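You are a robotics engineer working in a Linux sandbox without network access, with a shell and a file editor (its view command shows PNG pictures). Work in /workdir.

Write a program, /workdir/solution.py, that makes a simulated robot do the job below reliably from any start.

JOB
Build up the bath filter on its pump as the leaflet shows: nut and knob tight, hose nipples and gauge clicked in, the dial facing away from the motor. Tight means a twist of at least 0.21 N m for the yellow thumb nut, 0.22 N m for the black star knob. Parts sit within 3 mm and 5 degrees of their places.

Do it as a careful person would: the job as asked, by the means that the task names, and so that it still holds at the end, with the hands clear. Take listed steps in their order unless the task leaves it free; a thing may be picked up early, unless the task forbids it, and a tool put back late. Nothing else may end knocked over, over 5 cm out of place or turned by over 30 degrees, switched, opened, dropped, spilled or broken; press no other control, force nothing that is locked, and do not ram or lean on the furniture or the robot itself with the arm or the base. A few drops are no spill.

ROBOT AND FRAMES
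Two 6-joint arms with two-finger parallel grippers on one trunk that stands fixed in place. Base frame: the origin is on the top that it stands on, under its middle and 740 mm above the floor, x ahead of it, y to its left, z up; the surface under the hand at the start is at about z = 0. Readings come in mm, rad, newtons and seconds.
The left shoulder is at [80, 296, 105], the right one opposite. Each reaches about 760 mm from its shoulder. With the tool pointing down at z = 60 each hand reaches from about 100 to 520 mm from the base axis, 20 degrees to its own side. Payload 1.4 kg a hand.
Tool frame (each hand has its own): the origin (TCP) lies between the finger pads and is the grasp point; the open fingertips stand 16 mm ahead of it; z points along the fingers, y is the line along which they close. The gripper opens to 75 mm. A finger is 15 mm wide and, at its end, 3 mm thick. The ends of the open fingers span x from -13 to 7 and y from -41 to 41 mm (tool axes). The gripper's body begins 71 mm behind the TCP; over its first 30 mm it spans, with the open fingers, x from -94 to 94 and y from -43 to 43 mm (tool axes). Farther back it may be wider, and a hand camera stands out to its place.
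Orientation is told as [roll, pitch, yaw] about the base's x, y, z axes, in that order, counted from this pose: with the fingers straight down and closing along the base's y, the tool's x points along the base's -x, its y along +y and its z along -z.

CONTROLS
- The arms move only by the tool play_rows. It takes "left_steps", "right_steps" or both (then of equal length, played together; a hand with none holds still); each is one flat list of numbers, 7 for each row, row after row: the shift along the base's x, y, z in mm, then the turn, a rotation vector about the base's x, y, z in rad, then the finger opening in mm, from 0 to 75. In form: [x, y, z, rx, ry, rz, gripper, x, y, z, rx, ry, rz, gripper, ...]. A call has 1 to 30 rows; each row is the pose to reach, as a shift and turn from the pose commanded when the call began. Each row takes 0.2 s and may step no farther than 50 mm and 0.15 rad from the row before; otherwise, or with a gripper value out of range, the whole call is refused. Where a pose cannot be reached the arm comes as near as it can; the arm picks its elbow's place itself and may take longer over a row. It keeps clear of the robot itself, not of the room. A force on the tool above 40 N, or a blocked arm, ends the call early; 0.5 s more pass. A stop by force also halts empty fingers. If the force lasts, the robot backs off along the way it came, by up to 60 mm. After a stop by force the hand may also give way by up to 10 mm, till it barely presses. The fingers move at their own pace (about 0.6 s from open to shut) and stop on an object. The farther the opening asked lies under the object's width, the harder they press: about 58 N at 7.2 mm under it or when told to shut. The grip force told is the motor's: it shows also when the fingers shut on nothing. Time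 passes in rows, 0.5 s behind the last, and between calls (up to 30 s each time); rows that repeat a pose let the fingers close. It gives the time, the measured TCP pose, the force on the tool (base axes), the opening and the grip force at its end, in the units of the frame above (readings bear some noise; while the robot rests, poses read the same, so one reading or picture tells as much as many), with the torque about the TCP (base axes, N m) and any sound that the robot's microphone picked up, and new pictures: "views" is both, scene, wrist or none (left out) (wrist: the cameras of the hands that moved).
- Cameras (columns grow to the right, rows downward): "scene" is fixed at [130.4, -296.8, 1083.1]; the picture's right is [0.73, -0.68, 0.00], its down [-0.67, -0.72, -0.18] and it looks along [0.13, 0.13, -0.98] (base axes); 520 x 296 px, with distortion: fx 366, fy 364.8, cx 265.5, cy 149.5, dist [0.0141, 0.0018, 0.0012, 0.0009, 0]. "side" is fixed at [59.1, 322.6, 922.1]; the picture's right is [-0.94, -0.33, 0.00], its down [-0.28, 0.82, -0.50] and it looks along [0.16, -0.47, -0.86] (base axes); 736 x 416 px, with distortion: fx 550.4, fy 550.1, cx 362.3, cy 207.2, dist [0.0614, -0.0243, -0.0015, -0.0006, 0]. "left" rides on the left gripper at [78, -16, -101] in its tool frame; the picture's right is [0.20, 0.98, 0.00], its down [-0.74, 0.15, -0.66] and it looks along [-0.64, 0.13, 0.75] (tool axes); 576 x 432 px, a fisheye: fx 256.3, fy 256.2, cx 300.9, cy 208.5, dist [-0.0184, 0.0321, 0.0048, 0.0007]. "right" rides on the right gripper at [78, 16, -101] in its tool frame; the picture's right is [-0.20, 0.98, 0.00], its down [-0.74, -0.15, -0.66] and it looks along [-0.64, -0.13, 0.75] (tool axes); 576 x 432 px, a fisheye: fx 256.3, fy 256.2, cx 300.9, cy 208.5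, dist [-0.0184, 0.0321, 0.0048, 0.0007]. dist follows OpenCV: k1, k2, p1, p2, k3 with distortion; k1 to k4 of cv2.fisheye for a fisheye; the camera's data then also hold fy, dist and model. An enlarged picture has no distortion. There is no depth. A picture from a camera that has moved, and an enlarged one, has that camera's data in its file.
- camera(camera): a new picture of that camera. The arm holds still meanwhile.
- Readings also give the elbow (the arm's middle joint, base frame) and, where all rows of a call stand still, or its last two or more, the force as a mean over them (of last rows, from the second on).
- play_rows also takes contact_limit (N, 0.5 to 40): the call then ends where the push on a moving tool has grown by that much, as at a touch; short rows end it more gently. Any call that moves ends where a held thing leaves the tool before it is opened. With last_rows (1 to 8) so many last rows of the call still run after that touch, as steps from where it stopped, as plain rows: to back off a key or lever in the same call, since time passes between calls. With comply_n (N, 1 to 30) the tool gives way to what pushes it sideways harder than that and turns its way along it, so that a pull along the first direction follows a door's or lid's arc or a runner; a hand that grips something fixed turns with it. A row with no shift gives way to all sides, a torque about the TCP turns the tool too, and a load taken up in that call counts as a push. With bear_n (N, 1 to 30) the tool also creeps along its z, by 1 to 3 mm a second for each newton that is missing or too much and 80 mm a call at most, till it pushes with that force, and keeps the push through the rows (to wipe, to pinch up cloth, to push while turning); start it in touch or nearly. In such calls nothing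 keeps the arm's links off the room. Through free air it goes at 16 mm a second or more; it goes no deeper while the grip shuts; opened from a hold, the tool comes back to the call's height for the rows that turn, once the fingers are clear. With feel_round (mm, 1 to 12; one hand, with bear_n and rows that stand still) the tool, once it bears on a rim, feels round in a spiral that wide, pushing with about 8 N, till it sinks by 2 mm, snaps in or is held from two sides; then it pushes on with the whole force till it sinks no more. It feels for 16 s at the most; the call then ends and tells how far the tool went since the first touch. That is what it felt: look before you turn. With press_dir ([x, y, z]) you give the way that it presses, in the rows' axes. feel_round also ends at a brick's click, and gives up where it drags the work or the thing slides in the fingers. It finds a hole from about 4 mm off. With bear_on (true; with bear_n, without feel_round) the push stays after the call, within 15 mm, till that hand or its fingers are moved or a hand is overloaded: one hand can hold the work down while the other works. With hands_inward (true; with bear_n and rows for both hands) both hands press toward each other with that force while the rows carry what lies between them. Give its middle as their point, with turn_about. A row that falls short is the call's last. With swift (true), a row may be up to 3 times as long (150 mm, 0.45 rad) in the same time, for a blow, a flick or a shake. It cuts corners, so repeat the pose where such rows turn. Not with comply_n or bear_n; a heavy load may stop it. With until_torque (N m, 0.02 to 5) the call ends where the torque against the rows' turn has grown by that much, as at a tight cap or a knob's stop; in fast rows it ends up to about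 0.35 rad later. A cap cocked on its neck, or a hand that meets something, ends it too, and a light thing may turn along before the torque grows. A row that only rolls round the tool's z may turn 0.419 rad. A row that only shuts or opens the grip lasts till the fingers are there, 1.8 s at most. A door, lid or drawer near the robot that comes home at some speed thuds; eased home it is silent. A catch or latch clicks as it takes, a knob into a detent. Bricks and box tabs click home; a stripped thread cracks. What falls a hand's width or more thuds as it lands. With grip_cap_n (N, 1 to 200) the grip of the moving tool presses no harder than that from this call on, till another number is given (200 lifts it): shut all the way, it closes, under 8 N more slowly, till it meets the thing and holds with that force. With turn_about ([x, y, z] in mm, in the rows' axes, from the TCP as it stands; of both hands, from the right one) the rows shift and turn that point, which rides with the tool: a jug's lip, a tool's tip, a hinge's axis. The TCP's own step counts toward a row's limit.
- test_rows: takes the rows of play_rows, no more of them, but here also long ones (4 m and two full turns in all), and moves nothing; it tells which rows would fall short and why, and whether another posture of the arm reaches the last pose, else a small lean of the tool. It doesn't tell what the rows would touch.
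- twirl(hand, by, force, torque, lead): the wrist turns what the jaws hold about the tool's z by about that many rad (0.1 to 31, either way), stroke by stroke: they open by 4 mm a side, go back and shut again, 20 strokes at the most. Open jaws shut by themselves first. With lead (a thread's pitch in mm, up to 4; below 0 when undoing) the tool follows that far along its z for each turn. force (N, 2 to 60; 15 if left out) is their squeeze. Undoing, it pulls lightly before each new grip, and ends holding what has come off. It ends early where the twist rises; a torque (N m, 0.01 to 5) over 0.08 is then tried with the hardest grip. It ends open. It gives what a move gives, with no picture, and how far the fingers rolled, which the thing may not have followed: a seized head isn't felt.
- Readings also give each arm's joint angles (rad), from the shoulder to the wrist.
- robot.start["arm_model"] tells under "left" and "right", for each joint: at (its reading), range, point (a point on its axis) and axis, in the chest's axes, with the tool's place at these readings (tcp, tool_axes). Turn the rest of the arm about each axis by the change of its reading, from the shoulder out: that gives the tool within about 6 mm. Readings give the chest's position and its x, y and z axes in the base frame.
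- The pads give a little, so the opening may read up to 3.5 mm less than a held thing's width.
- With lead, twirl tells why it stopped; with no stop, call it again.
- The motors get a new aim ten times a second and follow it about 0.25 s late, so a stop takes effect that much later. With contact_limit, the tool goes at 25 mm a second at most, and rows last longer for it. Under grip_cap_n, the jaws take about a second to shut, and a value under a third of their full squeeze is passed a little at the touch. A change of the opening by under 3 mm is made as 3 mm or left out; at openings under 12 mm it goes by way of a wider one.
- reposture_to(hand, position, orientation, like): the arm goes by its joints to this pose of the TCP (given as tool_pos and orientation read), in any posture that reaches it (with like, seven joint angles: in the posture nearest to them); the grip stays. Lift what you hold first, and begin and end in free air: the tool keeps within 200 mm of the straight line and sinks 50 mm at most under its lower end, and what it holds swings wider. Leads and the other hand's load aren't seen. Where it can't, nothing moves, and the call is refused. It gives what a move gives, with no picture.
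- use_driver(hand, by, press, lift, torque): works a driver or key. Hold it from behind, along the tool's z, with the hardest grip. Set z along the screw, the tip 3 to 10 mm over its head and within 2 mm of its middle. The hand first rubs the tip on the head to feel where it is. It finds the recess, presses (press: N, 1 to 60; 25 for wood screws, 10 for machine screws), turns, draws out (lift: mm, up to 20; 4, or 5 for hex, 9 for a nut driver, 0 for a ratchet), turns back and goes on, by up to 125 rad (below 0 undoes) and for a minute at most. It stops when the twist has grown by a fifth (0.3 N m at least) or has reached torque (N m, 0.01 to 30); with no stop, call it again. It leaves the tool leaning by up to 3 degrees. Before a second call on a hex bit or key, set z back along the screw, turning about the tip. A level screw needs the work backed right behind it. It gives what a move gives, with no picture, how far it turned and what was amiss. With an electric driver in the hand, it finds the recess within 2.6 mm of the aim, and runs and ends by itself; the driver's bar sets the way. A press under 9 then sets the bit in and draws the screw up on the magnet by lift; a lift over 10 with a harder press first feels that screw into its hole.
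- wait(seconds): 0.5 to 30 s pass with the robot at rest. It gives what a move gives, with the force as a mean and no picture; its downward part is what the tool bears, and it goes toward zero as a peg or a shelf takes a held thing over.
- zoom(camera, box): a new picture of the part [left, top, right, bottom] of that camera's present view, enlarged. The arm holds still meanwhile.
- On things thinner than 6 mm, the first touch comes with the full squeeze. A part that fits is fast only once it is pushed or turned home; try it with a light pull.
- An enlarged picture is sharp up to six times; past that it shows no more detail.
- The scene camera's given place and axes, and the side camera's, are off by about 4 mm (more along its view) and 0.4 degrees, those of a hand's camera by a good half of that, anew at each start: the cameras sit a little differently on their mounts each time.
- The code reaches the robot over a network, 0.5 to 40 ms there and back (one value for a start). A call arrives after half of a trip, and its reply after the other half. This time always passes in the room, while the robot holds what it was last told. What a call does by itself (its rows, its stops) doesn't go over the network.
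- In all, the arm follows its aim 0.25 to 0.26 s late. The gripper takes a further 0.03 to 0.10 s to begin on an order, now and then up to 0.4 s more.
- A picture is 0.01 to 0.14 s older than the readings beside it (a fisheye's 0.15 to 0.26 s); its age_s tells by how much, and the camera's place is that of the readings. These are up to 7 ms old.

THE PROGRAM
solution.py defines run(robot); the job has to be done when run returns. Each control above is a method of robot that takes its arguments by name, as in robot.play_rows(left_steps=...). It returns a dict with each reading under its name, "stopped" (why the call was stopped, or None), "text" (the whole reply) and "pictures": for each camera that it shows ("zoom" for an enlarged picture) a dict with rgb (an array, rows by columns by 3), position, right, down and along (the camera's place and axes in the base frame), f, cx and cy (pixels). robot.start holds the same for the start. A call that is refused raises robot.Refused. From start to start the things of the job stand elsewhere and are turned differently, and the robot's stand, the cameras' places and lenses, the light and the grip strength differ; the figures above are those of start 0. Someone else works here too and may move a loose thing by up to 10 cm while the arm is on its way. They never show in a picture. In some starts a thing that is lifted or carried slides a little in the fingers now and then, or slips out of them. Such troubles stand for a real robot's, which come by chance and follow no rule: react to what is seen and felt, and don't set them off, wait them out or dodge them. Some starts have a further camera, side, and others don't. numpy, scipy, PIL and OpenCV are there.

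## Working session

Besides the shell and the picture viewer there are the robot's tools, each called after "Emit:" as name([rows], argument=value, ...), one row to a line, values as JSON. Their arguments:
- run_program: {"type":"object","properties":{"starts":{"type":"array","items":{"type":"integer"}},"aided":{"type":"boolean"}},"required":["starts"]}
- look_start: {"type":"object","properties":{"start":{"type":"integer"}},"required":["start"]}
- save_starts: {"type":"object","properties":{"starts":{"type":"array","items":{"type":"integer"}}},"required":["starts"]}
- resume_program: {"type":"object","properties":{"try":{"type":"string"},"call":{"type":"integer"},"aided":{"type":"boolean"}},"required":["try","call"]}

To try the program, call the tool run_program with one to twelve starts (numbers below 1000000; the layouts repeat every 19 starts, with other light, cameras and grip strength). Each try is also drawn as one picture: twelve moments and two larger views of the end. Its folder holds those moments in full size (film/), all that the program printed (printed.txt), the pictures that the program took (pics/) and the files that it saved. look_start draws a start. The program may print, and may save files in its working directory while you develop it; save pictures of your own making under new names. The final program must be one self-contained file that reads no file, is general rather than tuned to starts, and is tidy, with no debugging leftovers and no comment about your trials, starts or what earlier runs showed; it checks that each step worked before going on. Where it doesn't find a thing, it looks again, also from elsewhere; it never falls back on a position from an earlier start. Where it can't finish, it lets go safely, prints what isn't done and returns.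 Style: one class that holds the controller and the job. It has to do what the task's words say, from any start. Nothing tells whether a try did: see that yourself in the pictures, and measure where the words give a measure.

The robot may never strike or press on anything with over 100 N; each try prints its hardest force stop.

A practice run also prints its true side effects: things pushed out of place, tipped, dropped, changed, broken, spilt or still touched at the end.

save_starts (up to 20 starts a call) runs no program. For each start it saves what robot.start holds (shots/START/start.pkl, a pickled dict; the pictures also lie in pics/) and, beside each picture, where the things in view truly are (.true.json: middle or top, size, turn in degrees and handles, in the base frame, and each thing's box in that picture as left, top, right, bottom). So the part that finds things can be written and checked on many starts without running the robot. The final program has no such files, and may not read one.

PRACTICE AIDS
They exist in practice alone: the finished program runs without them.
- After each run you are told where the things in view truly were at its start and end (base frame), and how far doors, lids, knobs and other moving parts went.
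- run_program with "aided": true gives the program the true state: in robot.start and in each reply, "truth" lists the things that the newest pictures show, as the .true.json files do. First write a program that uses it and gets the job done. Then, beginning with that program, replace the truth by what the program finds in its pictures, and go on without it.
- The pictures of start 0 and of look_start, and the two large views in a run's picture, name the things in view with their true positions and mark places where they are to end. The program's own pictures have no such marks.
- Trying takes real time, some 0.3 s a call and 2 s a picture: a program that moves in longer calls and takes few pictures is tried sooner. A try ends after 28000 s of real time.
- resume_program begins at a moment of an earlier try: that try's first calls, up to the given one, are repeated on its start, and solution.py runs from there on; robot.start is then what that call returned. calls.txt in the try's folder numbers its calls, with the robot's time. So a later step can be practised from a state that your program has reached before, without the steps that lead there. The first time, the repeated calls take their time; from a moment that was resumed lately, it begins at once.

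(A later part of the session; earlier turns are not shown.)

```bash
cd /workdir; cat dev/p5_builder.py
```

```text
CLEAR = 5.5
TIGHT = 25.0
RESTING = (-0.9, 2.1, 1.2, 0.0, 0.0)
LOOK_NOISE = np.diag([0.7, 0.7, 0.7, 0.0025, 0.0025, 0.0025]) ** 2


class Builder:
    """Controls the two arms and does the job."""

    def __init__(self, robot):
        self.robot = robot
        self.state = {key: value for key, value in robot.start.items() if key != "pictures"}
        self.lens = {name: {key: value for key, value in picture.items() if key != "rgb"} | {
            "size": picture["rgb"].shape[1::-1]} for name, picture in robot.start["pictures"].items()}
        self.foot = {hand: np.r_[robot.start["arm_model"][hand]["point"][0][:2], 0.0] for hand in HANDS}
        self.base = {hand: pose(self.foot[hand]) for hand in HANDS}
        self.mount = {hand: invert(self.reading(hand)) @ camera_pose(self.lens[hand]) for hand in HANDS}
        self.aimed = {hand: self.reading(hand) for hand in HANDS}
        self.opening = dict.fromkeys(HANDS, OPEN)
        self.load = dict.fromkeys(HANDS)
        # Unknowns of each arm (nine of its joints, six of its camera, five of its base), then three of the pump.
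        own = [0.022] * 6 + [0.0012, 0.002, 0.006] + [2.2] * 3 + [0.005] * 3 + [6, 4, 1.5, 0.006, 0.009]
        shared = [0] * 15 + [0, 0, 1.5, 0.006, 0.02]
        self.errors = np.zeros(43)
        self.doubt = np.diag(np.square(own + own + [12, 9, 0.03]))
        self.doubt[:40, :40] += np.kron(np.ones((2, 2)), np.diag(np.square(shared)))
        self.pump = None
        self.leaflet = None
        self.scene_error = np.eye(4)
        self.parts = []
        self.refuted = []
        self.steps = list(STEPS)
        self.calibrated = set()
        self.clicked = False

    # Where the arms truly are

    def reading(self, hand):
        axes = Rotation.from_euler("xyz", self.state[hand + "_orientation"]).as_matrix()
        return pose(self.state[hand + "_tool_pos"], axes @ np.diag([-1.0, 1.0, -1.0]))

    @staticmethod
    def unknowns(hand):
        return 20 * HANDS.index(hand) + np.arange(20)

    def joint_error(self, hand, joints):
        return joint_errors(joints) @ self.errors[self.unknowns(hand)[:9]]

    def joints(self, hand):
        read = inverse(pose(self.foot[hand]), self.reading(hand))
        return read + self.joint_error(hand, read)

    def tool(self, hand):
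        return forward(self.base[hand], self.joints(hand))[0]

    def as_read(self, hand, tool):
        joints = inverse(self.base[hand], tool)
        if joints is None:
            raise RuntimeError("a pose is out of reach")
        read = joints - self.joint_error(hand, joints)
        return forward(pose(self.foot[hand]), joints - self.joint_error(hand, read))[0]

    def eye(self, hand):
        """The hand's camera in its tool frame."""
        return nudged(self.mount[hand], self.errors[self.unknowns(hand)[9:15]])

    def camera(self, hand):
        return self.tool(hand) @ self.eye(hand)

    def width(self, hand):
        return self.state[hand + "_grip_width"]

    # Moving

    def call(self, control, **arguments):
        reply = getattr(self.robot, control)(**arguments)
        self.state.update({key: value for key, value in reply.items() if key != "pictures"})
        self.clicked |= any(sound in (reply.get("heard") or "") for sound in ("snap", "click"))
        return reply

    def play(self, hand, poses, opening=None, pace=45.0, spin=0.14, still=0, **options):
        """Goes through the poses in straight lines. Gives why it was stopped, or None."""
        if opening is not None:
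            self.opening[hand] = float(np.clip(opening, 0, OPEN))
        # Each move ends a little off at random, so only half of a small miss is counted.
        start, rows = self.reading(hand), []
        miss = step_between(start, self.aimed[hand])
        if size(miss) < 2.6:
            start = nudged(start, miss / 2)
        targets = [self.as_read(hand, tool) for tool in poses]
        targets += targets[-1:] * still
        self.aimed[hand] = targets[-1]
        while targets:
            last = rows[-1] if rows else np.zeros(6)
            step = step_between(start, targets[0]) - last
            count = int(np.ceil(max(np.linalg.norm(step[:3]) / pace, np.linalg.norm(step[3:]) / spin, 0.5)))
            rows.append(last + step / count)
            if count == 1:
                targets.pop(0)
            if not targets or len(rows) == 30 or np.linalg.norm(rows[-1][3:]) > 2.6:
                steps = np.c_[rows, np.full(len(rows), self.opening[hand])].ravel().tolist()
                stopped = self.call("play_rows", **{hand + "_steps": steps}, **options)["stopped"]
                if stopped:
                    self.aimed[hand] = self.reading(hand)
                    return stopped
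                start, rows = nudged(start, rows[-1]), []
        return None

    def settle(self, hand, tool, tolerance=1.3, tries=3, **options):
        """Goes straight to a pose and takes out what the soft joints leave."""
        for _ in range(tries):
            stopped = self.play(hand, [tool], still=2, **options)
            if stopped or size(step_between(self.tool(hand), tool)) < tolerance:
                break
        return stopped

    def grip(self, hand, opening, **options):
        rows = 2 + int(abs(opening - self.width(hand)) / 25) + 4 * (opening < self.width(hand))
        return self.play(hand, [self.tool(hand)], opening, still=rows, **options)

    # Keeping clear

    def solids(self, hand, but=None, folded=False):
        """All that this hand has to keep clear of, with the other arm as it is or folded."""
        solids = stand_solids(self.foot)
        if self.pump is not None:
            solids += bench_solids(self.pump) + pump_solids(self.pump)
        if self.leaflet is not None:
            solids += leaflet_solids(self.leaflet)
        for part in self.parts:
            if part is not but and not any(part is load for load in self.load.values()):
                solids += shape_solids(part.kind, part.pose, 0 if part.fitted else 3)
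        other = HANDS[hand == "left"]
        tool, points, _ = forward(self.base[other], np.r_[0, RESTING] if folded else self.joints(other))
        balls = np.vstack([link_probes(points), np.c_[carry(tool, [(-10, 0, -15), (-44, 0, -90), (60, 0, -110)]),
                                                     [55, 75, 45]]])
        return packed(solids + [post(pose(ball[:3]), ball[3], -ball[3], ball[3]) for ball in balls])

    def probes(self, hand, opening, kind=None, grip=None):
        probes = hand_probes(opening, self.mount[hand][:3, 3])
        if kind is None:
            return probes
        load = shape_probes(kind)
        return np.vstack([probes, np.c_[carry(grip, load[:, :3]), load[:, 3]]])

    def clearances(self, hand, joints, probes, solids):
        """The gaps between the arm and each solid, and last between its hand and its own upper arm."""
        tool, points, _ = forward(self.base[hand], joints)
        balls = np.c_[carry(tool, probes[:, :3]), probes[:, 3]]
        links = link_probes(points)
        own = np.linalg.norm(balls[:, None, :3] - links[:4, :3], axis=2) - balls[:, 3:] - links[:4, 3]
        return np.r_[gaps(solids, np.vstack([balls, links[3:]])), own.min()]

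    def crowding(self, hand, tools, probes, solids):
        """How near a run of poses comes to things; infinite where it touches one."""
        cost = 0.0
        for tool in tools:
            clear = self.clearances(hand, inverse(self.base[hand], tool), probes, solids)
            if clear.min() < CLEAR - 2.5:
                return np.inf
            cost = max(cost, (np.maximum(22 - clear, 0) ** 2).sum() / 100 + TIGHT * (clear.min() < CLEAR))
        return cost

    def strain(self, hand, tool):
        """What speaks against the posture for a pose; infinite where it is out of reach."""
        joints = inverse(self.base[hand], tool)
        room = -1 if joints is None else joint_room(joints - self.errors[self.unknowns(hand)[:6]])
        if room < 0.02:
            return np.inf
        return ((max(0.3 - room, 0) / 0.12) ** 2 + TIGHT * (room < 0.06) + (max(joints[2] - 2.55, 0) / 0.3) ** 2
                + (max(0.9 - joints[2], 0) / 0.15) ** 2 + 0.4 * joints[5] ** 2)

    def easiest(self, hand, runs, probes, solids, extra=0.0):
        """The cost and the number of the easiest of several runs of poses."""
        strains = np.array([max(self.strain(hand, tool) for tool in run) for run in runs]) + extra
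        best = (np.inf, 0)
        for k in np.argsort(strains):
            if strains[k] < best[0]:
                best = min(best, (strains[k] + self.crowding(hand, runs[k], probes, solids), k))
        return best

    def lifts(self, hand, joints, scatter):
        """Raised postures near the given one, and so many more that are scattered round it."""
        tool = forward(self.base[hand], joints)[0]
        away = tool[:3, 3] - self.foot[hand]
        yaw, reach = bearing(tool[:3, 1]) - np.pi / 2, np.hypot(*away[:2])
        lean = np.arctan2(tool[:3, 2] @ heading(yaw), -tool[2, 2])
        poses = [shifted(tool, UP * rise) for rise in (40, 90, 150)]
        poses += [pose(tool[:3, 3] + UP * rise, tool_axes(yaw, lean + more))
                  for rise, more in ((90, 0.35), (170, 0.6))]
        poses += [pose(self.foot[hand] + heading(bearing(away)) * np.clip(reach, 250, far) + UP * height,
                       tool_axes(bearing(away), tilt * DEG))
                  for far, height, tilt in ((400, 215, 30), (270, 215, 30), (400, 290, 50), (280, 330, 55))]
        postures = [inverse(self.base[hand], each) for each in poses]
        postures += [joints - (0, back, back, 0, 0, 0) for back in (0.12, 0.3)]
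        postures += list(joints + np.random.default_rng(0).normal(0, 0.35, (scatter, 6)))
        return [np.clip(each, *(JOINT_RANGE + (0.09, -0.09)).T) for each in postures if each is not None]

    def route(self, hand, goal, probes, solids, margin, scatter):
        """Joint angles along a way to the goal that keeps the margin, or None."""
        start = self.joints(hand)
        nodes = [start, goal] + [node for end in (start, goal) for node in self.lifts(hand, end, scatter)
                                 if self.clearances(hand, node, probes, solids).min() > margin]
        places = np.array([forward(self.base[hand], node)[0][:3, 3] for node in nodes])
        ends = [self.clearances(hand, node, probes, solids) for node in nodes[:2]]
        lengths = 1.5 + np.maximum(np.abs(np.array(nodes)[:, None] - nodes).max(2) / 0.12,
                                   np.linalg.norm(places[:, None] - places, axis=2) / 40)
        known = {}

        def passable(a, b):
            for joints in np.linspace(nodes[a], nodes[b], int(2.5 * lengths[a, b])):
                from_ends = np.linalg.norm(forward(self.base[hand], joints)[0][:3, 3] - places[:2], axis=1)
                wanted = np.minimum(margin, np.minimum(*(end - 2 + margin * way / 120
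                                                         for end, way in zip(ends, from_ends))))
                if (self.clearances(hand, joints, probes, solids) < wanted).any():
                    return False
            return True

        while True:
            total, before = dijkstra(lengths, indices=0, return_predecessors=True)
            if not np.isfinite(total[1]):
                return None
            way = [1]
            while way[0]:
                way.insert(0, before[way[0]])
            for a, b in zip(way, way[1:]):
                if not known.setdefault((a, b), (a, b) in known or passable(a, b)):
                    lengths[a, b] = lengths[b, a] = np.inf
                    break
            else:
                return np.vstack([np.linspace(nodes[a], nodes[b], int(lengths[a, b]) + 1)[1:]
                                  for a, b in zip(way, way[1:])])

    def travel(self, hand, tool, opening=None):
        """Takes the hand to a pose in free air, round what is in the way."""
        load = self.load[hand]
        widest = max(self.width(hand), opening or 0)
        probes = self.probes(hand, widest, *((load.kind, load.grip) if load else ()))
        goal = inverse(self.base[hand], tool)
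        if goal is None:
            raise RuntimeError("a pose is out of reach")
        ways = (self.route(hand, goal, probes, self.solids(hand), margin, scatter)
                for margin, scatter in ((24, 0), (15, 0), (15, 60), (8, 0), (8, 150)))
        way = next((way for way in ways if way is not None), None)
        if way is None:
            raise RuntimeError(f"there is no clear way for the {hand} arm")
        stopped = self.play(hand, [forward(self.base[hand], joints)[0] for joints in way], opening, still=3)
        miss = step_between(self.tool(hand), tool)
        if stopped or np.linalg.norm(miss[:3]) > 25 or np.linalg.norm(miss[3:]) > 0.15:
            raise RuntimeError(f"the {hand} arm was held up: {stopped or 'it fell short'}")
        if np.linalg.norm(miss[:3]) > 3:
            self.settle(hand, tool, 3, 2)

    def holds(self, hand):
        return abs(self.width(hand) - self.load[hand].width) < 5

    # Looking

    def look(self, hand, centre, radius):
        """An enlarged picture of a ball of space, with what the hand hides marked."""
        lens, camera = self.lens[hand], self.camera(hand)
        pixel = project(lens, camera, centre)[0]
        half = max(lens["f"] * np.arctan2(radius, np.linalg.norm(centre - camera[:3, 3])), 40)
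        half = min(half, lens["size"][1] / 2)
        pixel = np.clip(pixel, half, np.array(lens["size"]) - half)
        picture = self.call("zoom", camera=hand, box=np.r_[pixel - half, pixel + half].tolist())["pictures"]["zoom"]
        view = make_view(picture, self.camera(hand) @ invert(self.reading(hand) @ self.mount[hand])
                         @ camera_pose(picture))
        view.hand, view.tool, view.eye = hand, self.tool(hand), self.camera(hand)
        return view

    def hide(self, view, but=None):
        """Marks what the hand, its load and the nearer parts hide of the thing `but`."""
        view.hidden[:] = 0
        cover(view, [carry(view.tool, hull) for hull in hand_hulls(self.width(view.hand))])
        for part in self.parts:
            frame = view.tool @ part.grip if part is self.load[view.hand] else part.pose
            if part is not but and part.kind != "sleeve":
                if but is None and (part.fitted or part is self.load[view.hand]) or (
                        but is not None and frame[2, 3] > (but.pose[2, 3] + 5)):
                    cover(view, [carry(frame, hull) for hull in hull_points(SHAPES[part.kind])])

    def slopes(self, hand, point):
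        """How a thing at this point seems to move with each unknown of the arm that looks at it."""
        joints = self.joints(hand)
        slopes = np.zeros((6, len(self.errors)))
        slopes[:, self.unknowns(hand)] = -np.c_[
            jacobian(self.base[hand], joints, point) @ joint_errors(joints),
            lever(point - self.camera(hand)[:3, 3]) @ both(self.tool(hand)[:3, :3]),
            lever(point - self.foot[hand])[:, :5]]
        return slopes

    def learn(self, slopes, spread, found):
        """Takes a fit into the unknowns (a Kalman update)."""
        gain = self.doubt @ slopes.T @ np.linalg.inv(spread)
        self.errors += gain @ found.step
        self.doubt -= gain @ (spread - found.spread) @ gain.T
        for hand in HANDS:
            self.base[hand] = nudged(pose(self.foot[hand]), np.r_[self.errors[self.unknowns(hand)[15:]], 0])
        if self.pump is not None:
            x, y, turn = self.errors[-3:]
            change = shifted(swung(np.eye(4), self.pump[:3, 3], UP * turn), (x, y, 0))
            self.pump, self.scene_error, self.errors[-3:] = change @ self.pump, change @ self.scene_error, 0
            self.leaflet = None if self.leaflet is None else change @ self.leaflet
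            for part in self.parts:
                part.pose = change @ part.pose

    def see_fingers(self, hand):
        """Finds how the camera sits on the hand, from the open fingers."""
        for _ in range(2):
            view = self.look(hand, carry(self.tool(hand), (0, 0, -5)), 62)
            view.camera = invert(view.tool) @ view.camera
            slopes = np.zeros((6, len(self.errors)))
            slopes[:, self.unknowns(hand)[9:15]] = -lever(-self.eye(hand)[:3, 3])
            spread = slopes @ self.doubt @ slopes.T + np.diag([0.3] * 3 + [0.004] * 3) ** 2
            found = fit(view, lambda eye: finger_edges(self.width(hand)), np.eye(4), spread, search=7)
            if found.support > 0.45 and found.surprise < 5:
                self.learn(slopes, spread, found)
                return True
        return False

    def pump_edges(self, eye):
        edges = DECK_EDGES
        rays = edges[:, None, :3] + unit(eye - edges[:, :3])[:, None] * np.arange(3, 200, 3.0)[:, None]
        tower = [piece([(DECK, 7.5), (ROD_TOP + 2, 7.5)])]
        if any(part.fitted and part.kind == "sleeve" for part in self.parts):
            tower = [piece([(DECK, 31), (134, 31)])]
        return edges[~inside(tower, rays).any(1)]

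    def see_pump(self, hand):
        """The pump's pose as this hand sees it from where it is, or None."""
        view = self.look(hand, carry(self.pump, (0, 0, DECK)), 115)
        self.hide(view)
        slopes = self.slopes(hand, self.pump[:3, 3])
        slopes[[0, 1, 5], [-3, -2, -1]] = 1
        spread = slopes @ self.doubt @ slopes.T + LOOK_NOISE
        doubt = np.sqrt(np.trace(spread[:3, :3]))
        found = fit(view, self.pump_edges, self.pump, spread, search=4 + 2 * doubt, reach=min(2 + doubt / 3, 6))
        if found.support < 0.5 or found.count < 50 or found.surprise > 9:
            return None
        self.learn(slopes, spread, found)
        return self.camera(hand) @ invert(view.eye) @ found.pose

    def see_loose(self, hand, part, doubt):
        """Finds a part on the bench near where it is thought to be."""
        kind = part.kind
        centre = middle(part)
        slopes = self.slopes(hand, part.pose[:3, 3])
        spread = slopes @ self.doubt @ slopes.T + LOOK_NOISE
        search = 2 * doubt + 2 * np.sqrt(np.trace(spread[:3, :3]))
        view = self.look(hand, centre, SIZE[kind] + search)
        self.hide(view, part)
        turning = lever(part.pose[:3, 3] - centre)[:, 5]
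        spread += np.diag([doubt, doubt, 0, 0, 0, 0]) ** 2 * 4 + np.outer(turning, turning) * 0.15 ** 2
        if kind in FITTINGS:
            rolling = np.r_[0, 0, 0, part.pose[:3, 2]] * (0.02 if kind == "gauge" else 0.001)
            spread += np.outer(rolling, rolling)
        turns = {"knob": (0, 15, 30, 45), "nipple": (0, -12, 12), "gauge": (0, -12, 12)}.get(kind, (0,))
        fits = [fit(view, lambda eye: outline(SHAPES[kind], eye), swung(part.pose, centre, UP * turn * DEG),
                    spread, search) for turn in (turns if doubt > 3 else turns[:1])]
        found = max(fits, key=lambda each: each.support)
        if found.support < SUPPORT[kind] or found.surprise > 6:
            return False
        self.learn(slopes, spread, found)
        part.pose = self.camera(hand) @ invert(view.eye) @ found.pose
        return True

    def see_load(self, hand):
        """Finds how the part sits in the fingers: about as it was taken, unless it has plainly slid."""
        part = self.load[hand]
        part.pose = self.tool(hand) @ part.grip
        view = self.look(hand, middle(part), SIZE[part.kind] + 10)
        self.hide(view, part)
        view.camera = invert(view.tool) @ view.camera
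        pads = lever(part.taken[:3, 3] - (2, 0, 10))
        still, slid = (fit(view, lambda eye: outline(SHAPES[part.kind], eye), part.taken,
                           pads @ np.diag([slide, 0.4, slide, 0.006, pivot, 0.006]) ** 2 @ pads.T, search=search)
                       for slide, pivot, search in ((0.7, 0.015, 2.5), (4.0, 0.15, 12)))
        found = slid if slid.support > still.support + 0.1 else still
        if found.support < SUPPORT[part.kind] or found.surprise > 6:
            return False
        part.grip = found.pose
        if found is slid:
            part.taken = found.pose
        return True

    def see_seat(self, hand, step):
        """The place of a step's part as this hand sees it from where it is."""
        pump = self.see_pump(hand)
        return (self.pump if pump is None else pump) @ pose(step.seat)

    def see_standing(self, hand, part, seat, rises):
        """How far over its seat a part that was let go stands, or None where it isn't seen there."""
        facing = bearing(part.pose[:3, 0])
        part.pose = flat_pose(*seat[:3, 3] + UP * rises[0], facing)
        view = self.look(hand, middle(part), SIZE[part.kind] + 14)
        self.hide(view, part)
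        turns = {"knob": (0, 20, 40), "gauge": (0, -10, 10)}.get(part.kind, (0,))
        spread = np.diag([0.7, 0.7, 1.5, 0.012, 0.012, 0.15 if len(turns) > 1 else 0.001]) ** 2
        guesses = [flat_pose(*seat[:3, 3] + UP * rise, facing + turn * DEG) for rise in rises for turn in turns]
        found = max((fit(view, lambda eye: outline(SHAPES[part.kind], eye), guess, spread, search=2)
                     for guess in guesses), key=lambda each: each.support)
        if found.support < SUPPORT[part.kind]:
            return None
        part.pose = found.pose
        return found.pose[2, 3] - seat[2, 3]
```

```bash
cd /workdir; cat dev/p4b_find.py dev/p6_plan.py dev/p7_survey.py
```

```text
# Finding things in a view straight down

def colour_maps(view):
    """How well each pixel has each of the parts' colours, judged against the bench's own colour."""
    near = project(view.lens, view.camera, [(x, y, 0) for x in range(60, 480, 12) for y in range(-480, 400, 12)])
    near = near[within(view.hidden, near) & (sample(view.hidden, near) == 0)]
    seen = sample(view.tones, near)
    view.bench = np.median(seen[seen[:, 1] >= np.percentile(seen[:, 1], 40)], 0)
    light, warm, green = np.moveaxis(view.tones - view.bench, -1, 0).astype(np.float32)

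    def over(value, soft):
        return np.clip(0.5 + value / soft, 0, 1)

    grey = over(-warm - 0.12, 0.12) * over(warm + 0.62, 0.15)
    return {"red": over(-green - 0.17, 0.15), "yellow": over(green - 0.1, 0.1), "blue": over(-warm - 0.68, 0.3),
            "light": grey * over(light + 0.12, 0.2), "dark": grey * over(0.1 - light, 0.2), "clear": 1 + 0 * light}


def edge_maps(view):
    """The doubled direction of the edge at each pixel, as two maps that fade where there is none."""
    dy, dx = np.gradient(view.tones, axis=(0, 1))
    xx, xy, yy = (dx * dx).sum(2), (dx * dy).sum(2), (dy * dy).sum(2)
    weight = (view.hidden == 0) / (xx + yy + 0.02 ** 2)
    return np.float32((xx - yy) * weight), np.float32(2 * xy * weight)


def gathered(view, image, points, weights):
    """At each pixel, the weighted mean of an image over points that are laid round it."""
    eye = view.camera[:3, 3]
    offsets = points[:, :2] * (1, -1) * view.lens["f"] / (eye[2] - points[:, 2:3])
    half = int(np.abs(offsets).max()) + 3
    kernel = np.zeros((2 * half + 1,) * 2, np.float32)
    np.add.at(kernel, tuple(np.round(offsets[:, ::-1] + half).astype(int).T), weights / len(points))
    return cv2.filter2D(np.float32(image), -1, kernel, borderType=cv2.BORDER_CONSTANT)


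def edge_score(view, maps, edges):
    doubled = -2 * np.arctan2(edges[:, 4], edges[:, 3]) + np.pi
    return gathered(view, maps[0], edges, np.cos(doubled)) + gathered(view, maps[1], edges, np.sin(doubled))


def find_pump(view):
    """The pump's pose from its two rings and its deck's edges, or None."""
    colours = colour_maps(view)
    decal = np.vstack([ring(UP * DECK, radius, 24) for radius in (8, 11, 2.5, 16)])
    scores = (gathered(view, colours[name], decal, np.repeat([2, 2, -1, -3], 24)) for name in ("red", "blue"))
    reds, blues = ([unproject(view, pixel, DECK) for pixel in peaks(score, 0.35, 8)] for score in scores)
    guesses = [flat_pose(*(red + blue)[:2] / 2, 0, bearing(red - blue)) @ pose((0, -60, 0))
               for red in reds for blue in blues if abs(np.linalg.norm(red - blue) - 42) < 6]
    fits = [fit(view, lambda eye: DECK_EDGES, guess, np.diag([4, 4, 0.1, 1e-3, 1e-3, 0.07]) ** 2, reach=7)
            for guess in guesses]
    best = max(fits, key=lambda each: each.support, default=None)
    return flat_pose(*best.pose[:2, 3], 0, bearing(best.pose[:3, 0])) if best and best.support > 0.45 else None


def find_leaflet(view, pump):
    """The leaflet's pose from the lower edge of its sheet, which stands behind the pump, or None."""
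    paper = np.clip((view.tones[..., 0] - view.bench[0] - 0.25) / 0.15, -1, 1) * (view.hidden == 0)
    bands = ((line((4, -208, 0), (4, 208, 0), 100), 1), (line((-5, -208, 0), (-5, 208, 0), 100), -1),
             (line((4, 214, 0), (4, 270, 0), 25), -1), (line((4, -214, 0), (4, -270, 0), 25), -1))
    points, weights = np.vstack([band for band, _ in bands]), np.hstack([[sign] * len(band) for band, sign in bands])
    window = np.zeros_like(view.hidden)
    corners = carry(pump, [(110, -250, 0), (290, -250, 0), (290, 250, 0), (110, 250, 0)])
    cv2.fillConvexPoly(window, project(view.lens, view.camera, corners).astype(np.int32), 1)
    best, frame = 0.3, None
    for yaw in bearing(pump[:3, 0]) + np.arange(-20, 20.1, 1.25) * DEG:
        score = gathered(view, paper, carry(flat_pose(0, 0, 0, yaw), points[:, :3]), weights) * window
        if score.max() > best:
            best = score.max()
            frame = flat_pose(*unproject(view, np.unravel_index(score.argmax(), score.shape)[::-1], 0), yaw)
    return frame


def lying_pose(view, colour, kind, place):
    """How well and in which pose a fitting's outline (a gauge's stem) fits the colour round a place."""
    along = np.arange(2, 53, 2.5)
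    wall = np.interp(along, (15, 16, 29, 30), (5, 9.7, 9.7, 5.4))
    rows = [(0 * along, side * (wall + more), along, weight + 0 * along)
            for side in (-1, 1) for more, weight in ((-2.5, 2), (2.5, -2))]
    marks = np.vstack([np.transpose(row) for row in rows] + [[(0, y, z, -4) for y in (-3, 0, 3) for z in (-3, 57)]])
    span = np.arange(-6, 7.0)
    if kind == "gauge":
        marks, span = np.array([(0, y, z, 1) for y in (-3, 3) for z in range(3, 24, 2)], float), np.zeros(1)
    shifts = np.stack(np.meshgrid(span, span), -1).reshape(-1, 2)
    frames = [resting(kind, *(place + heading(yaw) * (ANCHOR[kind] - MIDDLE[kind]))[:2], yaw)
              for yaw in np.arange(0, 360, 5) * DEG]
    scores = np.array([sample(colour, shifts[:, None] + project(view.lens, view.camera, carry(frame, marks[:, :3])))
                       @ marks[:, 3] / len(marks) for frame in frames])
    turn, shift = np.unravel_index(ndimage.gaussian_filter1d(scores, 1.5, 0, mode="wrap").argmax(), scores.shape)
    return scores[turn, shift], shifted(frames[turn], np.r_[shifts[shift] * (1, -1), 0] * PLAN_STEP)


def sleeve_pose(view, pixel):
    """How well and where the sleeve fits a ring that is either its top or its foot."""
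    spread = np.diag([4, 4, 0.1, 1e-3, 1e-3, 1e-3]) ** 2
    found = max((fit(view, lambda eye: outline(SHAPES["sleeve"], eye), resting("sleeve", *unproject(view, pixel, height)[:2]),
                     spread) for height in (0, HEIGHT["sleeve"])), key=lambda each: each.support)
    return found.support, found.pose


def find_parts(view, barred):
    """Things on the bench that look like parts, the likeliest first; none with its middle on a barred pixel."""
    colours, maps, found = colour_maps(view), edge_maps(view), []
    for kind, (rims, radii, tints) in FACES.items():
        top = HEIGHT[kind] * (0.6 if kind == "nipple" else 1)
        face = np.vstack([ring(UP * top, radius, 16)[:, :3] for radius in radii])
        edges = [ring(UP * top, radius, int(4 * radius)) for radius in rims]
        shape = edge_score(view, maps, np.vstack(edges)) if edges else 1.0
        for tint in tints:
            scores = shape * gathered(view, colours[tint], face, 1) * (barred == 0)
            for pixel in peaks(scores + 1e-3 * cv2.blur(scores, (9, 9)), 0.3, 8, 8):
                place, score = unproject(view, pixel, top) * (1, 1, 0), scores[pixel[1], pixel[0]]
                frame = pose(place)
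                if kind in FITTINGS:
                    match, frame = lying_pose(view, colours["yellow" if kind == "gauge" else tint], kind, place)
                    score *= 1.2 * match
                elif kind == "sleeve":
                    match, frame = sleeve_pose(view, pixel)
                    score = (score + match) / 2
                tone = np.median(sample(view.tones, project(view.lens, view.camera, face + place)), 0) - view.bench
                found.append(SimpleNamespace(kind=kind, tint=tint, pose=frame, pixel=pixel, tone=tone, score=score,
                                             fitted=False))
    kept = []
    for each in sorted(found, key=lambda each: -each.score):
        if all(np.linalg.norm(each.pixel - other.pixel) > 16 and apart(each, other) > 20 for other in kept):
            kept.append(each)
    return kept


# Seen from above: the radii of a part's round edges, those at which its colour shows, and its colours

FACES = {"disc": ((22.8, 6.8), (11, 18), ("blue", "light", "dark")), "nut": ((15.6, 6.6), (9, 13), ("yellow",)),
         "lid": ((29, 5), (12, 23), ("light",)), "knob": ((17,), (3, 11), ("dark",)),
         "sleeve": ((26.3, 30.3), (10,), ("clear",)), "nipple": ((), (3, 7), ("red", "blue")),
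         "gauge": ((20,), (3, 13), ("dark",))}
ANCHOR = {"nipple": 22.4, "gauge": 46.9}

    # Planning

    def plan_hold(self, hand, frame, way, rises, solids, turns=TURNS, extra=0.0):
        """The cost and the turn about the vertical at which a part is easiest to hold over a place."""
        runs = [[holding(frame, way.grip, turn, rise) for rise in rises] for turn in turns]
        cost, best = self.easiest(hand, runs, self.probes(hand, way.gape), solids, extra)
        return cost, turns[best]

    def plan_pick(self, hand, kind, frame, way, solids):
        return self.plan_hold(hand, frame, way, (0, hover(kind)), solids, (0.0,) if kind in FITTINGS else TURNS)

    def plan_fit(self, hand, step, way, solids):
        lowest = max(76 - step.seat[2], 0) if step.kind == "disc" else 0
        turns = FINE_TURNS if step.kind in FITTINGS else TURNS
        return self.plan_hold(hand, self.pump @ pose(step.seat), way, (lowest, entry(step) + 14), solids, turns,
                              np.abs(turns - np.pi) * (step.kind == "gauge"))

    def spots(self, part, centre):
        """Free places on the bench for a part, those near a point first."""
        places = np.array([(x, y, 0) for x in range(40, 620, 30) for y in range(-690, 691, 30)], float)
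        solids = packed(stand_solids(self.foot) + bench_solids(self.pump)[1:] + pump_solids(self.pump)
                        + ([] if self.leaflet is None else leaflet_solids(self.leaflet))
                        + [solid for other in self.loose() if other is not part
                           for solid in shape_solids(other.kind, other.pose)])
        room = np.array([gaps(solids, np.r_[place + 8 * UP, SIZE[part.kind]][None]).min() for place in places])
        on_bench = (np.abs(carry(invert(self.pump), places)[:, :2]) < (400, 540)).all(1)
        merit = np.linalg.norm(places - centre, axis=1) - 3 * np.minimum(room, 45)
        return [places[k] for k in np.argsort(merit) if room[k] > 15 and on_bench[k]]

    def takes(self, part, frame, options):
        """The plans to take a part at a place, the cheapest first, from options of (cost, hand, grasp)."""
        solids, plans = {hand: self.solids(hand, part, folded=True) for hand in HANDS}, []
        for cost, hand, way in options:
            more, turn = self.plan_pick(hand, part.kind, frame, way, solids[hand])
            if more < np.inf:
                plans.append(SimpleNamespace(cost=cost + more, part=part, hand=hand, way=way, turn=turn, spot=None))
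        return sorted(plans, key=lambda each: each.cost)

    def ferries(self, part, ways, onward, headings):
        """Plans to lay a part down at a place from which one of the `onward` options can take it."""
        picks = self.takes(part, levelled(part), [(3.0, hand, way) for hand in HANDS for way in ways])[:8]
        solids, plans = {hand: self.solids(hand, part, folded=True) for hand in HANDS}, []
        foot = self.foot[min(onward, key=lambda each: each[0])[1]]
        reach = 520 if picks and picks[0].way.lean > 45 else 370
        for count, place in enumerate(self.spots(part, foot + reach * unit((middle(part) - foot) * (1, 1, 0)))[:50]):
            if not picks or count >= 6 and len(plans) >= 4:
                break
            for turn in headings if part.kind in FITTINGS else (0,):
                spot = resting(part.kind, *place[:2], bearing(place - foot) + turn * DEG)
                for then in self.takes(part, spot, onward)[:1]:
                    for pick in picks:
                        cost = self.plan_pick(pick.hand, part.kind, spot, pick.way, solids[pick.hand])[0]
                        if cost < np.inf:
                            plans.append(SimpleNamespace(**vars(pick) | {"cost": pick.cost + cost + then.cost,
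                                                                         "spot": spot}))
        return plans

    def plan(self, step, parts):
        """Which part to take, and how; with a `spot` where it first has to be laid down anew."""
        kind = step.kind
        fits = [(self.plan_fit(hand, step, way, self.solids(hand, folded=True))[0], hand, way)
                for hand in HANDS for way in TO_FIT[kind]]
        fits = [each for each in fits if each[0] < np.inf]
        if not fits:
            raise RuntimeError(f"no arm can get to the place of the {step.name}")
        least, fitter, _ = min(fits, key=lambda each: each[0])
        plans = [plan for part in parts for plan in self.takes(part, levelled(part), fits)]
        relay = [(least + 20, fitter, way) for way in TO_CARRY[kind][::2]]
        for enough, ways, onward, headings in ((10, TO_CARRY[kind], fits, (0, -35, 35, -70, 70)),
                                               (22, TO_FREE[kind], fits, (0, -35, 35, -70, 70)),
                                               (99, TO_CARRY[kind] + TO_FREE[kind], relay, range(0, 360, 30))):
            if not any(plan.cost < least + enough for plan in plans):
                plans += [plan for part in parts for plan in self.ferries(part, ways, onward, headings)]
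        if not plans:
            raise RuntimeError(f"no hand can take the {step.name} where it lies")
        return min(plans, key=lambda each: each.cost)

    def plan_turn(self, step, part, wanted):
        """How to take hold of a part that stands in its place, and how much of a wanted turn that allows."""
        seat, count = carry(self.pump, step.seat), round(abs(wanted) / (5 * DEG))
        yaws = bearing(part.pose[:3, 0]) + np.copysign(5 * DEG, wanted) * np.arange(72)
        shortfall = np.arange(count, -1, -1) * (1.0 if step.kind == "gauge" else 0.4)
        shortfall[:min(count, 3)] = np.inf
        plans = []
        for hand in HANDS:
            solids = self.solids(hand, part, folded=True)
            for rank, (width, tips, lean, starts) in enumerate(TO_TURN[step.kind]):
                by_rim, probes = starts == (0, 180), self.probes(hand, width + 10)
                if by_rim and count < 3:
                    continue
                costs = np.array([self.easiest(hand, [[pinch(seat, seat[2] + tips + rise, yaw, lean * DEG)
                                                       for rise in (0, 12)]], probes, solids)[0] for yaw in yaws])
                for start in np.array(starts or range(0, 360, 5)) // 5:
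                    along = np.maximum.accumulate(np.roll(costs, -start)[:count + 1]) + shortfall
                    plans.append(SimpleNamespace(
                        cost=along.min() + 0.5 * rank + 2 * (hand not in self.calibrated), hand=hand,
                        width=width, tips=tips, lean=lean * DEG, yaw=yaws[start],
                        turn=wanted * along.argmin() / count if count else wanted,
                        last=along.argmin() == count and not by_rim))
        best = min(plans, key=lambda each: each.cost)
        if best.cost == np.inf:
            raise RuntimeError(f"no hand can get at the {step.name} in its place")
        return best

    # Surveying the bench

    def rest(self, hand, swing=0.0):
        """The tool's pose with the arm folded over its foot, swung away from the other arm."""
        return forward(self.base[hand], np.r_[swing * np.sign(self.foot[hand][1]), RESTING])[0]

    def fold(self, hand, swing=0.0):
        miss = step_between(self.tool(hand), self.rest(hand, swing))
        if np.linalg.norm(miss[:3]) > 25 or np.linalg.norm(miss[3:]) > 0.15:
            self.travel(hand, self.rest(hand, swing))

    def rise(self, hand):
        """Takes the hand up and back from where it starts, before anything is known of the bench."""
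        tool = self.tool(hand)
        out = unit((tool[:3, 3] - self.foot[hand]) * (1, 1, 0))
        self.play(hand, [swung(shifted(tool, 70 * UP - 25 * out), tool[:3, 3] + 70 * UP, 0.3 * np.cross(out, UP))])
        self.fold(hand)

    def overview(self):
        """Enlarged pictures from the fixed camera that together show the bench within the arms' reach."""
        lens = self.lens["scene"]
        whole = np.array(lens["size"], float)
        spots = np.array([(x, y, 0) for x in range(-180, 830, 40) for y in range(-1000, 1001, 40)], float)
        spots = spots[np.min([np.linalg.norm(spots - foot, axis=1) for foot in self.foot.values()], 0) < 730]
        pixels = project(lens, camera_pose(lens), spots)
        low, high = np.clip(pixels.min(0), 0, whole), np.clip(pixels.max(0), 0, whole)
        tile = whole * min(1.25 * lens["f"] / lens["position"][2], 0.5)
        counts = np.ceil((high - low) / (0.93 * tile)).astype(int)
        shots = []
        for left in np.linspace(low[0], high[0] - tile[0], counts[0]):
            for top in np.linspace(low[1], high[1] - tile[1], counts[1]):
                box = np.clip([(left, top), (left, top) + tile], 0, whole)
                if ((pixels > box[0]) & (pixels < box[1])).all(1).any():
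                    picture = self.call("zoom", camera="scene", box=box.ravel().tolist())["pictures"]["zoom"]
                    shots.append((picture, self.scene_error @ camera_pose(picture)))
        return plan_view(shots, (-200, -900), (850, 900))

    def barred(self, view):
        """Where no loose part can be seen in a view straight down."""
        marks = SimpleNamespace(lens=view.lens, camera=view.camera, hidden=np.ones_like(view.hidden))
        corners = project(view.lens, view.camera, carry(self.pump, BENCH))
        cv2.fillConvexPoly(marks.hidden, corners.astype(np.int32), 0)
        solids = pump_solids(self.pump)[:2] + bench_solids(self.pump)[3:] + stand_solids(self.foot)
        solids += [] if self.leaflet is None else leaflet_solids(self.leaflet)
        solids += [solid for part in self.parts if part.fitted for solid in shape_solids(part.kind, part.pose)]
        cover(marks, [solid_corners(solid) for solid in solids], 0)
        for hand in HANDS:
            tool, points, _ = forward(self.base[hand], self.joints(hand))
            probes = self.probes(hand, OPEN)
            for *centre, radius in np.vstack([link_probes(points), np.c_[carry(tool, probes[:, :3]), probes[:, 3]]]):
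                depth = view.camera[2, 3] - centre[2]
                if depth > radius + 20:
                    pixel = project(view.lens, view.camera, centre)[0].astype(int)
                    cv2.circle(marks.hidden, tuple(pixel), int(max(radius, 6) * view.lens["f"] / depth), 1, -1)
        return marks.hidden | view.hidden

    def loose(self):
        return [part for part in self.parts if not part.fitted and not any(part is load for load in self.load.values())]

    def note(self, view):
        """Takes in what a view straight down shows of the pump, the leaflet and the loose parts."""
        colour_maps(view)
        if self.pump is None:
            self.pump = find_pump(view)
            if self.pump is None:
                return
        if self.leaflet is None:
            self.leaflet = find_leaflet(view, self.pump)
        barred = self.barred(view)
        room = cv2.distanceTransform(1 - barred, cv2.DIST_L2, 3) * PLAN_STEP
        seen = find_parts(view, barred)
        for part in seen:
            part.score *= 0.7 ** sum(part.kind == other.kind and apart(part, other) < 15 for other in self.refuted)
        loose = self.loose()
        seen += [part for part in loose
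                 if sample(room, project(view.lens, view.camera, middle(part)))[0] < SIZE[part.kind]]
        self.parts = [part for part in self.parts if not any(part is other for other in loose)]
        for part in sorted(seen, key=lambda part: -part.score):
            needed = any((step.kind, step.tint) == (part.kind, part.tint) and self.candidates(step)[1]
                         for step in self.steps)
            if part.score > (0.4 if needed else 0.6) and all(apart(part, other) > 20 for other in self.loose()):
                self.parts.append(part)

    def candidates(self, step, least=0.0):
        """The likeliest parts with the look of this step's part, and how many more there should be."""
        look = step.kind, step.tint
        wanted = sum((each.kind, each.tint) == look for each in self.steps)
        alike = [part for part in self.loose() if (part.kind, part.tint) == look and part.score > least]
        alike = sorted(alike, key=lambda part: -part.score)[:wanted]
        return alike, wanted - len(alike)

    def views(self):
        """Views of the bench: from the fixed camera with the arms out of its way in turn, then from the hands."""
        for swing in (0.0, 0.9, -0.9):
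            for hand in HANDS:
                if self.crowding(hand, [self.rest(hand, swing)], self.probes(hand, OPEN), self.solids(hand)) < 1:
                    self.fold(hand, swing)
            yield self.overview()
        for hand in HANDS:
            for swing in np.array([0.0, -0.8, 0.8, -1.6, 1.6]) + bearing(self.pump[:3, 3] - self.foot[hand]):
                tool = pose(self.foot[hand] + 250 * heading(swing) + 215 * UP, tool_axes(swing, 25 * DEG))
                self.use(hand)
                if self.easiest(hand, [[tool]], self.probes(hand, OPEN), self.solids(hand))[0] < 8:
                    self.travel(hand, tool, OPEN)
                    yield self.glance(hand)

    def glance(self, hand):
        """What a hand's camera sees of the bench, as a view straight down."""
        picture, camera = self.call("camera", camera=hand)["pictures"][hand], self.camera(hand)
        own = make_view(picture, camera)
        cover(own, [carry(self.tool(hand), hull) for hull in hand_hulls(self.width(hand))])
        view = plan_view([(picture, camera)], camera[:2, 3] - 400, camera[:2, 3] + 400)
        mask = plan_view([(picture | {"rgb": np.dstack([255 * own.hidden] * 3)}, camera)],
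                         camera[:2, 3] - 400, camera[:2, 3] + 400)
        view.hidden |= mask.lens["rgb"][..., 0] > 0
        return view

    def survey(self):
        """Finds the pump, the leaflet and as many of the parts as the fixed camera can show."""
        self.note(self.overview())
        for hand in HANDS:
            self.rise(hand)
        for _, view in zip(range(3), self.views()):
            self.note(view)
            if self.pump is None:
                raise RuntimeError("the pump is not to be seen")
            if not any(self.candidates(step, 0.62)[1] for step in self.steps):
                break

    def locate(self, step):
        """The parts that may serve for a step, searched for where they aren't known."""
        views = self.views()
        while True:
            alike, missing = self.candidates(step)
            if alike and not (missing and step.tint == "light"):
                break
            view = next(views, None)
            if view is None:
                raise RuntimeError(f"the {step.name} is not to be seen")
            self.note(view)
        if step.tint == "light":
            return [max(alike, key=lambda part: part.tone[2])]
        return [part for part in alike if part.score > 0.8 * alike[0].score]

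    def use(self, hand):
        """Folds the other arm away and, the first time, learns this arm's errors from looks at the pump."""
        self.fold(HANDS[hand == "left"])
        if hand in self.calibrated:
            return
        outward, looks = bearing(self.pump[:3, 3] - self.foot[hand]), 0
        options = [(back, lean, share) for back, lean in ((40, 25), (100, 30), (170, 38), (260, 45), (360, 50))
                   for share in (1, 0.5, 0.2)]
        for turn in (0.2, -0.7, 1.1, -0.3, 0.6):
            runs = [[pose(self.pump[:3, 3] + 210 * UP - back * heading(outward + share * turn),
                          tool_axes(outward + share * turn, lean * DEG))] for back, lean, share in options]
            cost, best = self.easiest(hand, runs, self.probes(hand, OPEN), self.solids(hand),
                                      [back / 60 + 4 * (1 - share) for back, _, share in options])
            if cost < np.inf and looks < 3:
                self.travel(hand, runs[best][0], OPEN)
                if not looks:
                    self.see_fingers(hand)
                looks += self.see_pump(hand) is not None
        self.calibrated.add(hand)
```

```bash
cd /workdir; cat dev/p8_handle.py dev/p9_job.py
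```

```text
    # Handling the parts

    def refute(self, part):
        self.refuted.append(part)
        self.parts = [other for other in self.parts if other is not part]

    def pick(self, plan):
        """Takes a part from the bench. False where a closer look calls for another plan."""
        hand, part, way = plan.hand, plan.part, plan.way

        def target(rise):
            return holding(levelled(part), way.grip, plan.turn, rise)

        high = hover(part.kind)
        self.use(hand)
        self.travel(hand, target(high), way.gape)
        for doubt, rise in ((6, high - 21), (1, 0)):
            if not self.see_loose(hand, part, doubt):
                self.refute(part)
                raise RuntimeError(f"the {part.kind} is not where it was")
            part.score = 1.0
            if self.easiest(hand, [[target(0)]], self.probes(hand, way.gape), self.solids(hand, part))[0] == np.inf:
                return False
            if self.settle(hand, target(rise), pace=15):
                raise RuntimeError(f"the hand met something on its way down to the {part.kind}")
        self.grip(hand, 0, grip_cap_n=SQUEEZE[part.kind])
        part.grip, part.width, part.gape = invert(self.tool(hand)) @ part.pose, way.width, way.gape
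        part.grip[1, 3] -= carry(part.grip, UP * way.at)[1]
        part.way, part.taken, self.load[hand] = way, part.grip, part
        self.check_hold(hand)
        self.play(hand, [shifted(self.tool(hand), 25 * UP)], pace=15)
        self.check_hold(hand)
        return True

    def check_hold(self, hand):
        if not self.holds(hand):
            raise RuntimeError(f"the {self.load[hand].kind} is not held")

    def let_go(self, hand, rise):
        part = self.load[hand]
        part.pose = self.tool(hand) @ part.grip
        self.grip(hand, part.gape)
        self.load[hand] = None
        self.play(hand, [shifted(self.tool(hand), UP * rise)], pace=20, still=2)

    def put_down(self, hand, spot):
        part = self.load[hand]
        cost, turn = self.plan_pick(hand, part.kind, spot, part, self.solids(hand))
        if cost == np.inf:
            raise RuntimeError(f"the {part.kind} cannot be laid down as it is held")
        self.travel(hand, holding(spot, part.grip, turn, 25))
        self.check_hold(hand)
        self.settle(hand, holding(spot, part.grip, turn, 0.8), 2.0, 2, pace=10)
        self.let_go(hand, hover(part.kind))
        part.pose = spot

    def fetch(self, step):
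        """Gets a step's part into the hand that can fit it, and gives that hand."""
        for _ in range(6):
            plan = self.plan(step, self.locate(step))
            if self.pick(plan):
                if plan.spot is None:
                    return plan.hand
                self.put_down(plan.hand, plan.spot)
        raise RuntimeError(f"the {step.name} cannot be taken up")

    def aim(self, hand, step):
        """Brings the held part just over the rod or its port. Gives its seat as seen from there, and its turn."""
        part = self.load[hand]
        cost, turn = self.plan_fit(hand, step, part, self.solids(hand))
        if cost == np.inf:
            raise RuntimeError(f"the {step.name} cannot be fitted as it is held")
        self.travel(hand, holding(self.pump @ pose(step.seat), part.grip, turn, entry(step) + 14))
        for tolerance in (0.0, 1.4, 1.8, 2.2, 2.6, 3.0):
            self.check_hold(hand)
            seat, seen = self.see_seat(hand, step), self.see_load(hand)
            target = holding(seat, part.grip, turn, entry(step))
            miss = step_between(self.tool(hand) @ part.grip, target @ part.grip)
            if seen and np.linalg.norm(miss * (1, 1, 0.3, 25, 25, 0)) < tolerance:
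                return seat, turn
            self.settle(hand, target, tries=2)
        raise RuntimeError(f"the {step.name} cannot be lined up")

    def lower(self, hand, step, seat, turn):
        """Lowers the held part over the rod, as far as it goes or the hand can follow. False where it catches."""
        part, solids = self.load[hand], self.solids(hand)
        probes = self.probes(hand, part.gape)
        targets = (holding(seat, part.grip, turn, rise) for rise in np.arange(LOOSE[step.kind], entry(step), 2))
        target = next((each for each in targets if self.easiest(hand, [[each]], probes, solids)[0] < np.inf), None)
        if target is None:
            return False
        stopped = self.play(hand, [target], pace=6, still=2, contact_limit=20)
        self.check_hold(hand)
        return not stopped and self.tool(hand)[2, 3] < target[2, 3] + 3.5

    def insert(self, hand, step, seat, turn):
        """Sets the held fitting's plug loosely into its port. False where it stands on the rim."""
        target, lag = holding(seat, self.load[hand].grip, turn, LOOSE[step.kind]), np.zeros(6)
        for _ in range(2):
            stopped = self.play(hand, [target], pace=3, still=2)
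            miss = step_between(self.tool(hand), target)
            lag += miss
            if stopped or miss[2] > -2.5:
                break
        if not stopped:
            self.play(hand, [nudged(self.tool(hand), -0.7 * lag)], pace=6)
        self.check_hold(hand)
        return miss[2] > -5

    def set_in(self, step):
        """Fetches a step's part and lets it go on the rod or in its port."""
        hand = self.fetch(step)
        part, self.clicked = self.load[hand], False
        for offset in ((0, 0), (0, 0), (1.3, 0), (-1.3, 0), (0, 1.3), (0, -1.3)):
            seat, turn = self.aim(hand, step)
            if (self.insert if step.kind in FITTINGS else self.lower)(hand, step, seat @ pose((*offset, 0)), turn):
                break
            self.play(hand, [holding(seat, part.grip, turn, entry(step) + 6)], pace=10)
        else:
            raise RuntimeError(f"the {step.name} does not go onto its place")
        top = entry(step) + 8 - (self.tool(hand) @ part.grip)[2, 3] + seat[2, 3]
        self.let_go(hand, max(top, 25))
        part.fitted = True
        expected = (0, -8) if step.kind == "disc" and step.seat[2] > 60 else (LOOSE[step.kind] - 1.5,)
        rise = self.see_standing(hand, part, self.see_seat(hand, step), expected)
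        if rise is None or rise < -4 or rise > LOOSE[step.kind] + 4:
            self.refute(part)
            raise RuntimeError(f"the {step.name} is not in its place")
        return part

    # Screwing and pushing home

    @staticmethod
    def over(seat, plan, turn, rise):
        """The tool's pose on a standing part, some way into the planned turn."""
        return pinch(seat[:3, 3], seat[2, 3] + plan.tips + rise, plan.yaw + turn, plan.lean)

    def sweep(self, seat, plan, start, end, **options):
        """Swings the tool about the part's axis from one (turn, rise) to another."""
        count = int(abs(end[0] - start[0]) / 0.135) + 2
        return self.play(plan.hand, [self.over(seat, plan, *each) for each in np.linspace(start, end, count)[1:]],
                         **options)

    def straddle(self, step, part, plan):
        """Brings the open fingers round a standing part. Gives its seat as seen from there and its height over it."""
        hand, seat = plan.hand, self.pump @ pose(step.seat)
        rise, facing = part.pose[2, 3] - seat[2, 3], bearing(part.pose[:3, 0])
        self.use(hand)
        self.travel(hand, self.over(seat, plan, 0, rise + 24), plan.width + 10)
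        seat = self.see_seat(hand, step)
        rise = self.see_standing(hand, part, seat, (rise,))
        if rise is None:
            raise RuntimeError(f"the {step.name} is not seen in its place")
        if step.kind == "gauge":
            plan.yaw += wrapped(bearing(part.pose[:3, 0]) - facing)
        if self.settle(hand, self.over(seat, plan, 0, rise), pace=10):
            raise RuntimeError(f"the hand met something on its way down to the {step.name}")
        return seat, rise

    def screw(self, step, part):
        """Screws a nut or knob down, stroke by stroke, till it stops at its seat, and then tightens it."""
        plan = self.plan_turn(step, part, -140 * DEG)
        hand, width, stops = plan.hand, plan.width, 0
        seat, rise = self.straddle(step, part, plan)
        for stroke in range(1, int(60 / max(abs(plan.turn), 0.5))):
            self.grip(hand, 0, grip_cap_n=32)
            if abs(self.width(hand) - width) > 5:
                raise RuntimeError(f"the {step.name} is not between the fingers")
            sunk = max(rise + PITCH[step.kind] * plan.turn / (2 * np.pi), 0)
            options = {"until_torque": 0.45, "spin": 0.035} if stops else {"until_torque": 0.3}
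            stopped = self.sweep(seat, plan, (0, rise - 0.5), (plan.turn, sunk - 0.5), still=2, **options)
            turned = wrapped(bearing(self.tool(hand)[:3, 1]) - np.pi / 2 - plan.yaw - plan.turn / 2) + plan.turn / 2
            stops, rise = (stops + 1, rise) if stopped else (0, sunk)
            self.grip(hand, width + 10)
            self.sweep(seat, plan, (turned, rise), (0, rise), still=2)
            if stopped or stroke % 5 == 0:
                seat = self.see_seat(hand, step)
                seen = self.see_standing(hand, part, seat, (rise,))
                rise = rise if seen is None else max(seen, 0)
            if stops >= 2 and rise < 1.6:
                self.play(hand, [shifted(self.tool(hand), 25 * UP)], pace=15)
                return
            if stops >= 4:
                break
            if size(step_between(self.tool(hand), self.over(seat, plan, 0, rise))) > 2.5:
                self.settle(hand, self.over(seat, plan, 0, rise), tries=1)
        raise RuntimeError(f"the {step.name} does not screw down")

    def askew(self, step, part):
        """The turn that a fitting still needs: the gauge's dial has to face away from the motor."""
        return wrapped(bearing(-self.pump[:3, 0]) - bearing(part.pose[:3, 0])) if step.kind == "gauge" else 0.0

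    def push_home(self, step, part):
        """Takes a fitting anew from above, turns it where it has to face a way, and pushes till it clicks."""
        for _ in range(7):
            if self.clicked and abs(self.askew(step, part)) < 3.5 * DEG:
                return
            plan = self.plan_turn(step, part, self.askew(step, part))
            hand, last = plan.hand, plan.last
            seat, rise = self.straddle(step, part, plan)
            turn = self.askew(step, part) if last else plan.turn
            self.grip(hand, 0, grip_cap_n=55)
            if turn:
                self.sweep(seat, plan, (0, rise), (turn, rise), spin=0.09)
                self.settle(hand, self.over(seat, plan, turn, rise), 1.5, 2)
                part.pose = swung(part.pose, seat[:3, 3], UP * turn)
            for force in (24, 30) if last else ():
                if not self.clicked:
                    self.play(hand, [self.tool(hand)], still=12, bear_n=force, press_dir=[0, 0, -1])
            self.grip(hand, plan.width + 10)
            self.play(hand, [shifted(self.tool(hand), 26 * UP)], pace=15, still=2)
            if self.see_standing(hand, part, self.see_seat(hand, step), (0 if last else rise,)) is None:
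                raise RuntimeError(f"the {step.name} is not seen in its place")
        raise RuntimeError(f"the {step.name} does not click in")

    # The job

    def recover(self):
        """Lays down what is held, gets the arms out of the way and looks the bench over anew."""
        for hand in HANDS:
            part = self.load[hand]
            if part is not None and not self.holds(hand):
                self.load[hand] = None
                self.parts = [other for other in self.parts if other is not part]
            if self.load[hand] is None and self.state[hand + "_finger_force"] > 3:
                self.grip(hand, self.width(hand) + 10)
            if self.tool(hand)[2, 3] < 200:
                self.play(hand, [shifted(self.tool(hand), 20 * UP)], pace=15)
            if self.load[hand] is not None:
                self.lay_aside(hand)
            self.fold(hand)
        self.note(self.overview())

    def lay_aside(self, hand):
        part, solids = self.load[hand], self.solids(hand)
        part.grip = part.taken = part.way.grip
        for place in self.spots(part, self.foot[hand] + (340, 0, 0))[:60]:
            for turn in range(0, 360, 30) if part.kind in FITTINGS else (0,):
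                spot = resting(part.kind, *place[:2], bearing(place - self.foot[hand]) + turn * DEG)
                if self.plan_pick(hand, part.kind, spot, part, solids)[0] < 8:
                    return self.put_down(hand, spot)
        raise RuntimeError(f"there is no place to lay the {part.kind} down")

    def do(self, step):
        """Does one step of the leaflet, anew where something goes wrong."""
        part = None
        for left in range(5, -1, -1):
            try:
                if left < 5:
                    self.recover()
                part = part or self.set_in(step)
                if step.kind in PITCH:
                    self.screw(step, part)
                elif step.kind in FITTINGS:
                    self.push_home(step, part)
                return
            except (RuntimeError, self.robot.Refused) as trouble:
                print(f"{step.name}: {trouble}")
                if not left:
                    raise

    def build(self):
        try:
            self.survey()
            while self.steps:
                self.do(self.steps[0])
                self.steps.pop(0)
        except (RuntimeError, self.robot.Refused) as trouble:
            print(f"Not done: {', '.join(step.name for step in self.steps)} ({trouble})")
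        for hand in HANDS:
            try:
                if self.load[hand] is not None:
                    self.lay_aside(hand)
                self.fold(hand)
            except (RuntimeError, self.robot.Refused) as trouble:
                print(f"The {hand} arm is not put away: {trouble}")


def run(robot):
    Builder(robot).build()
```

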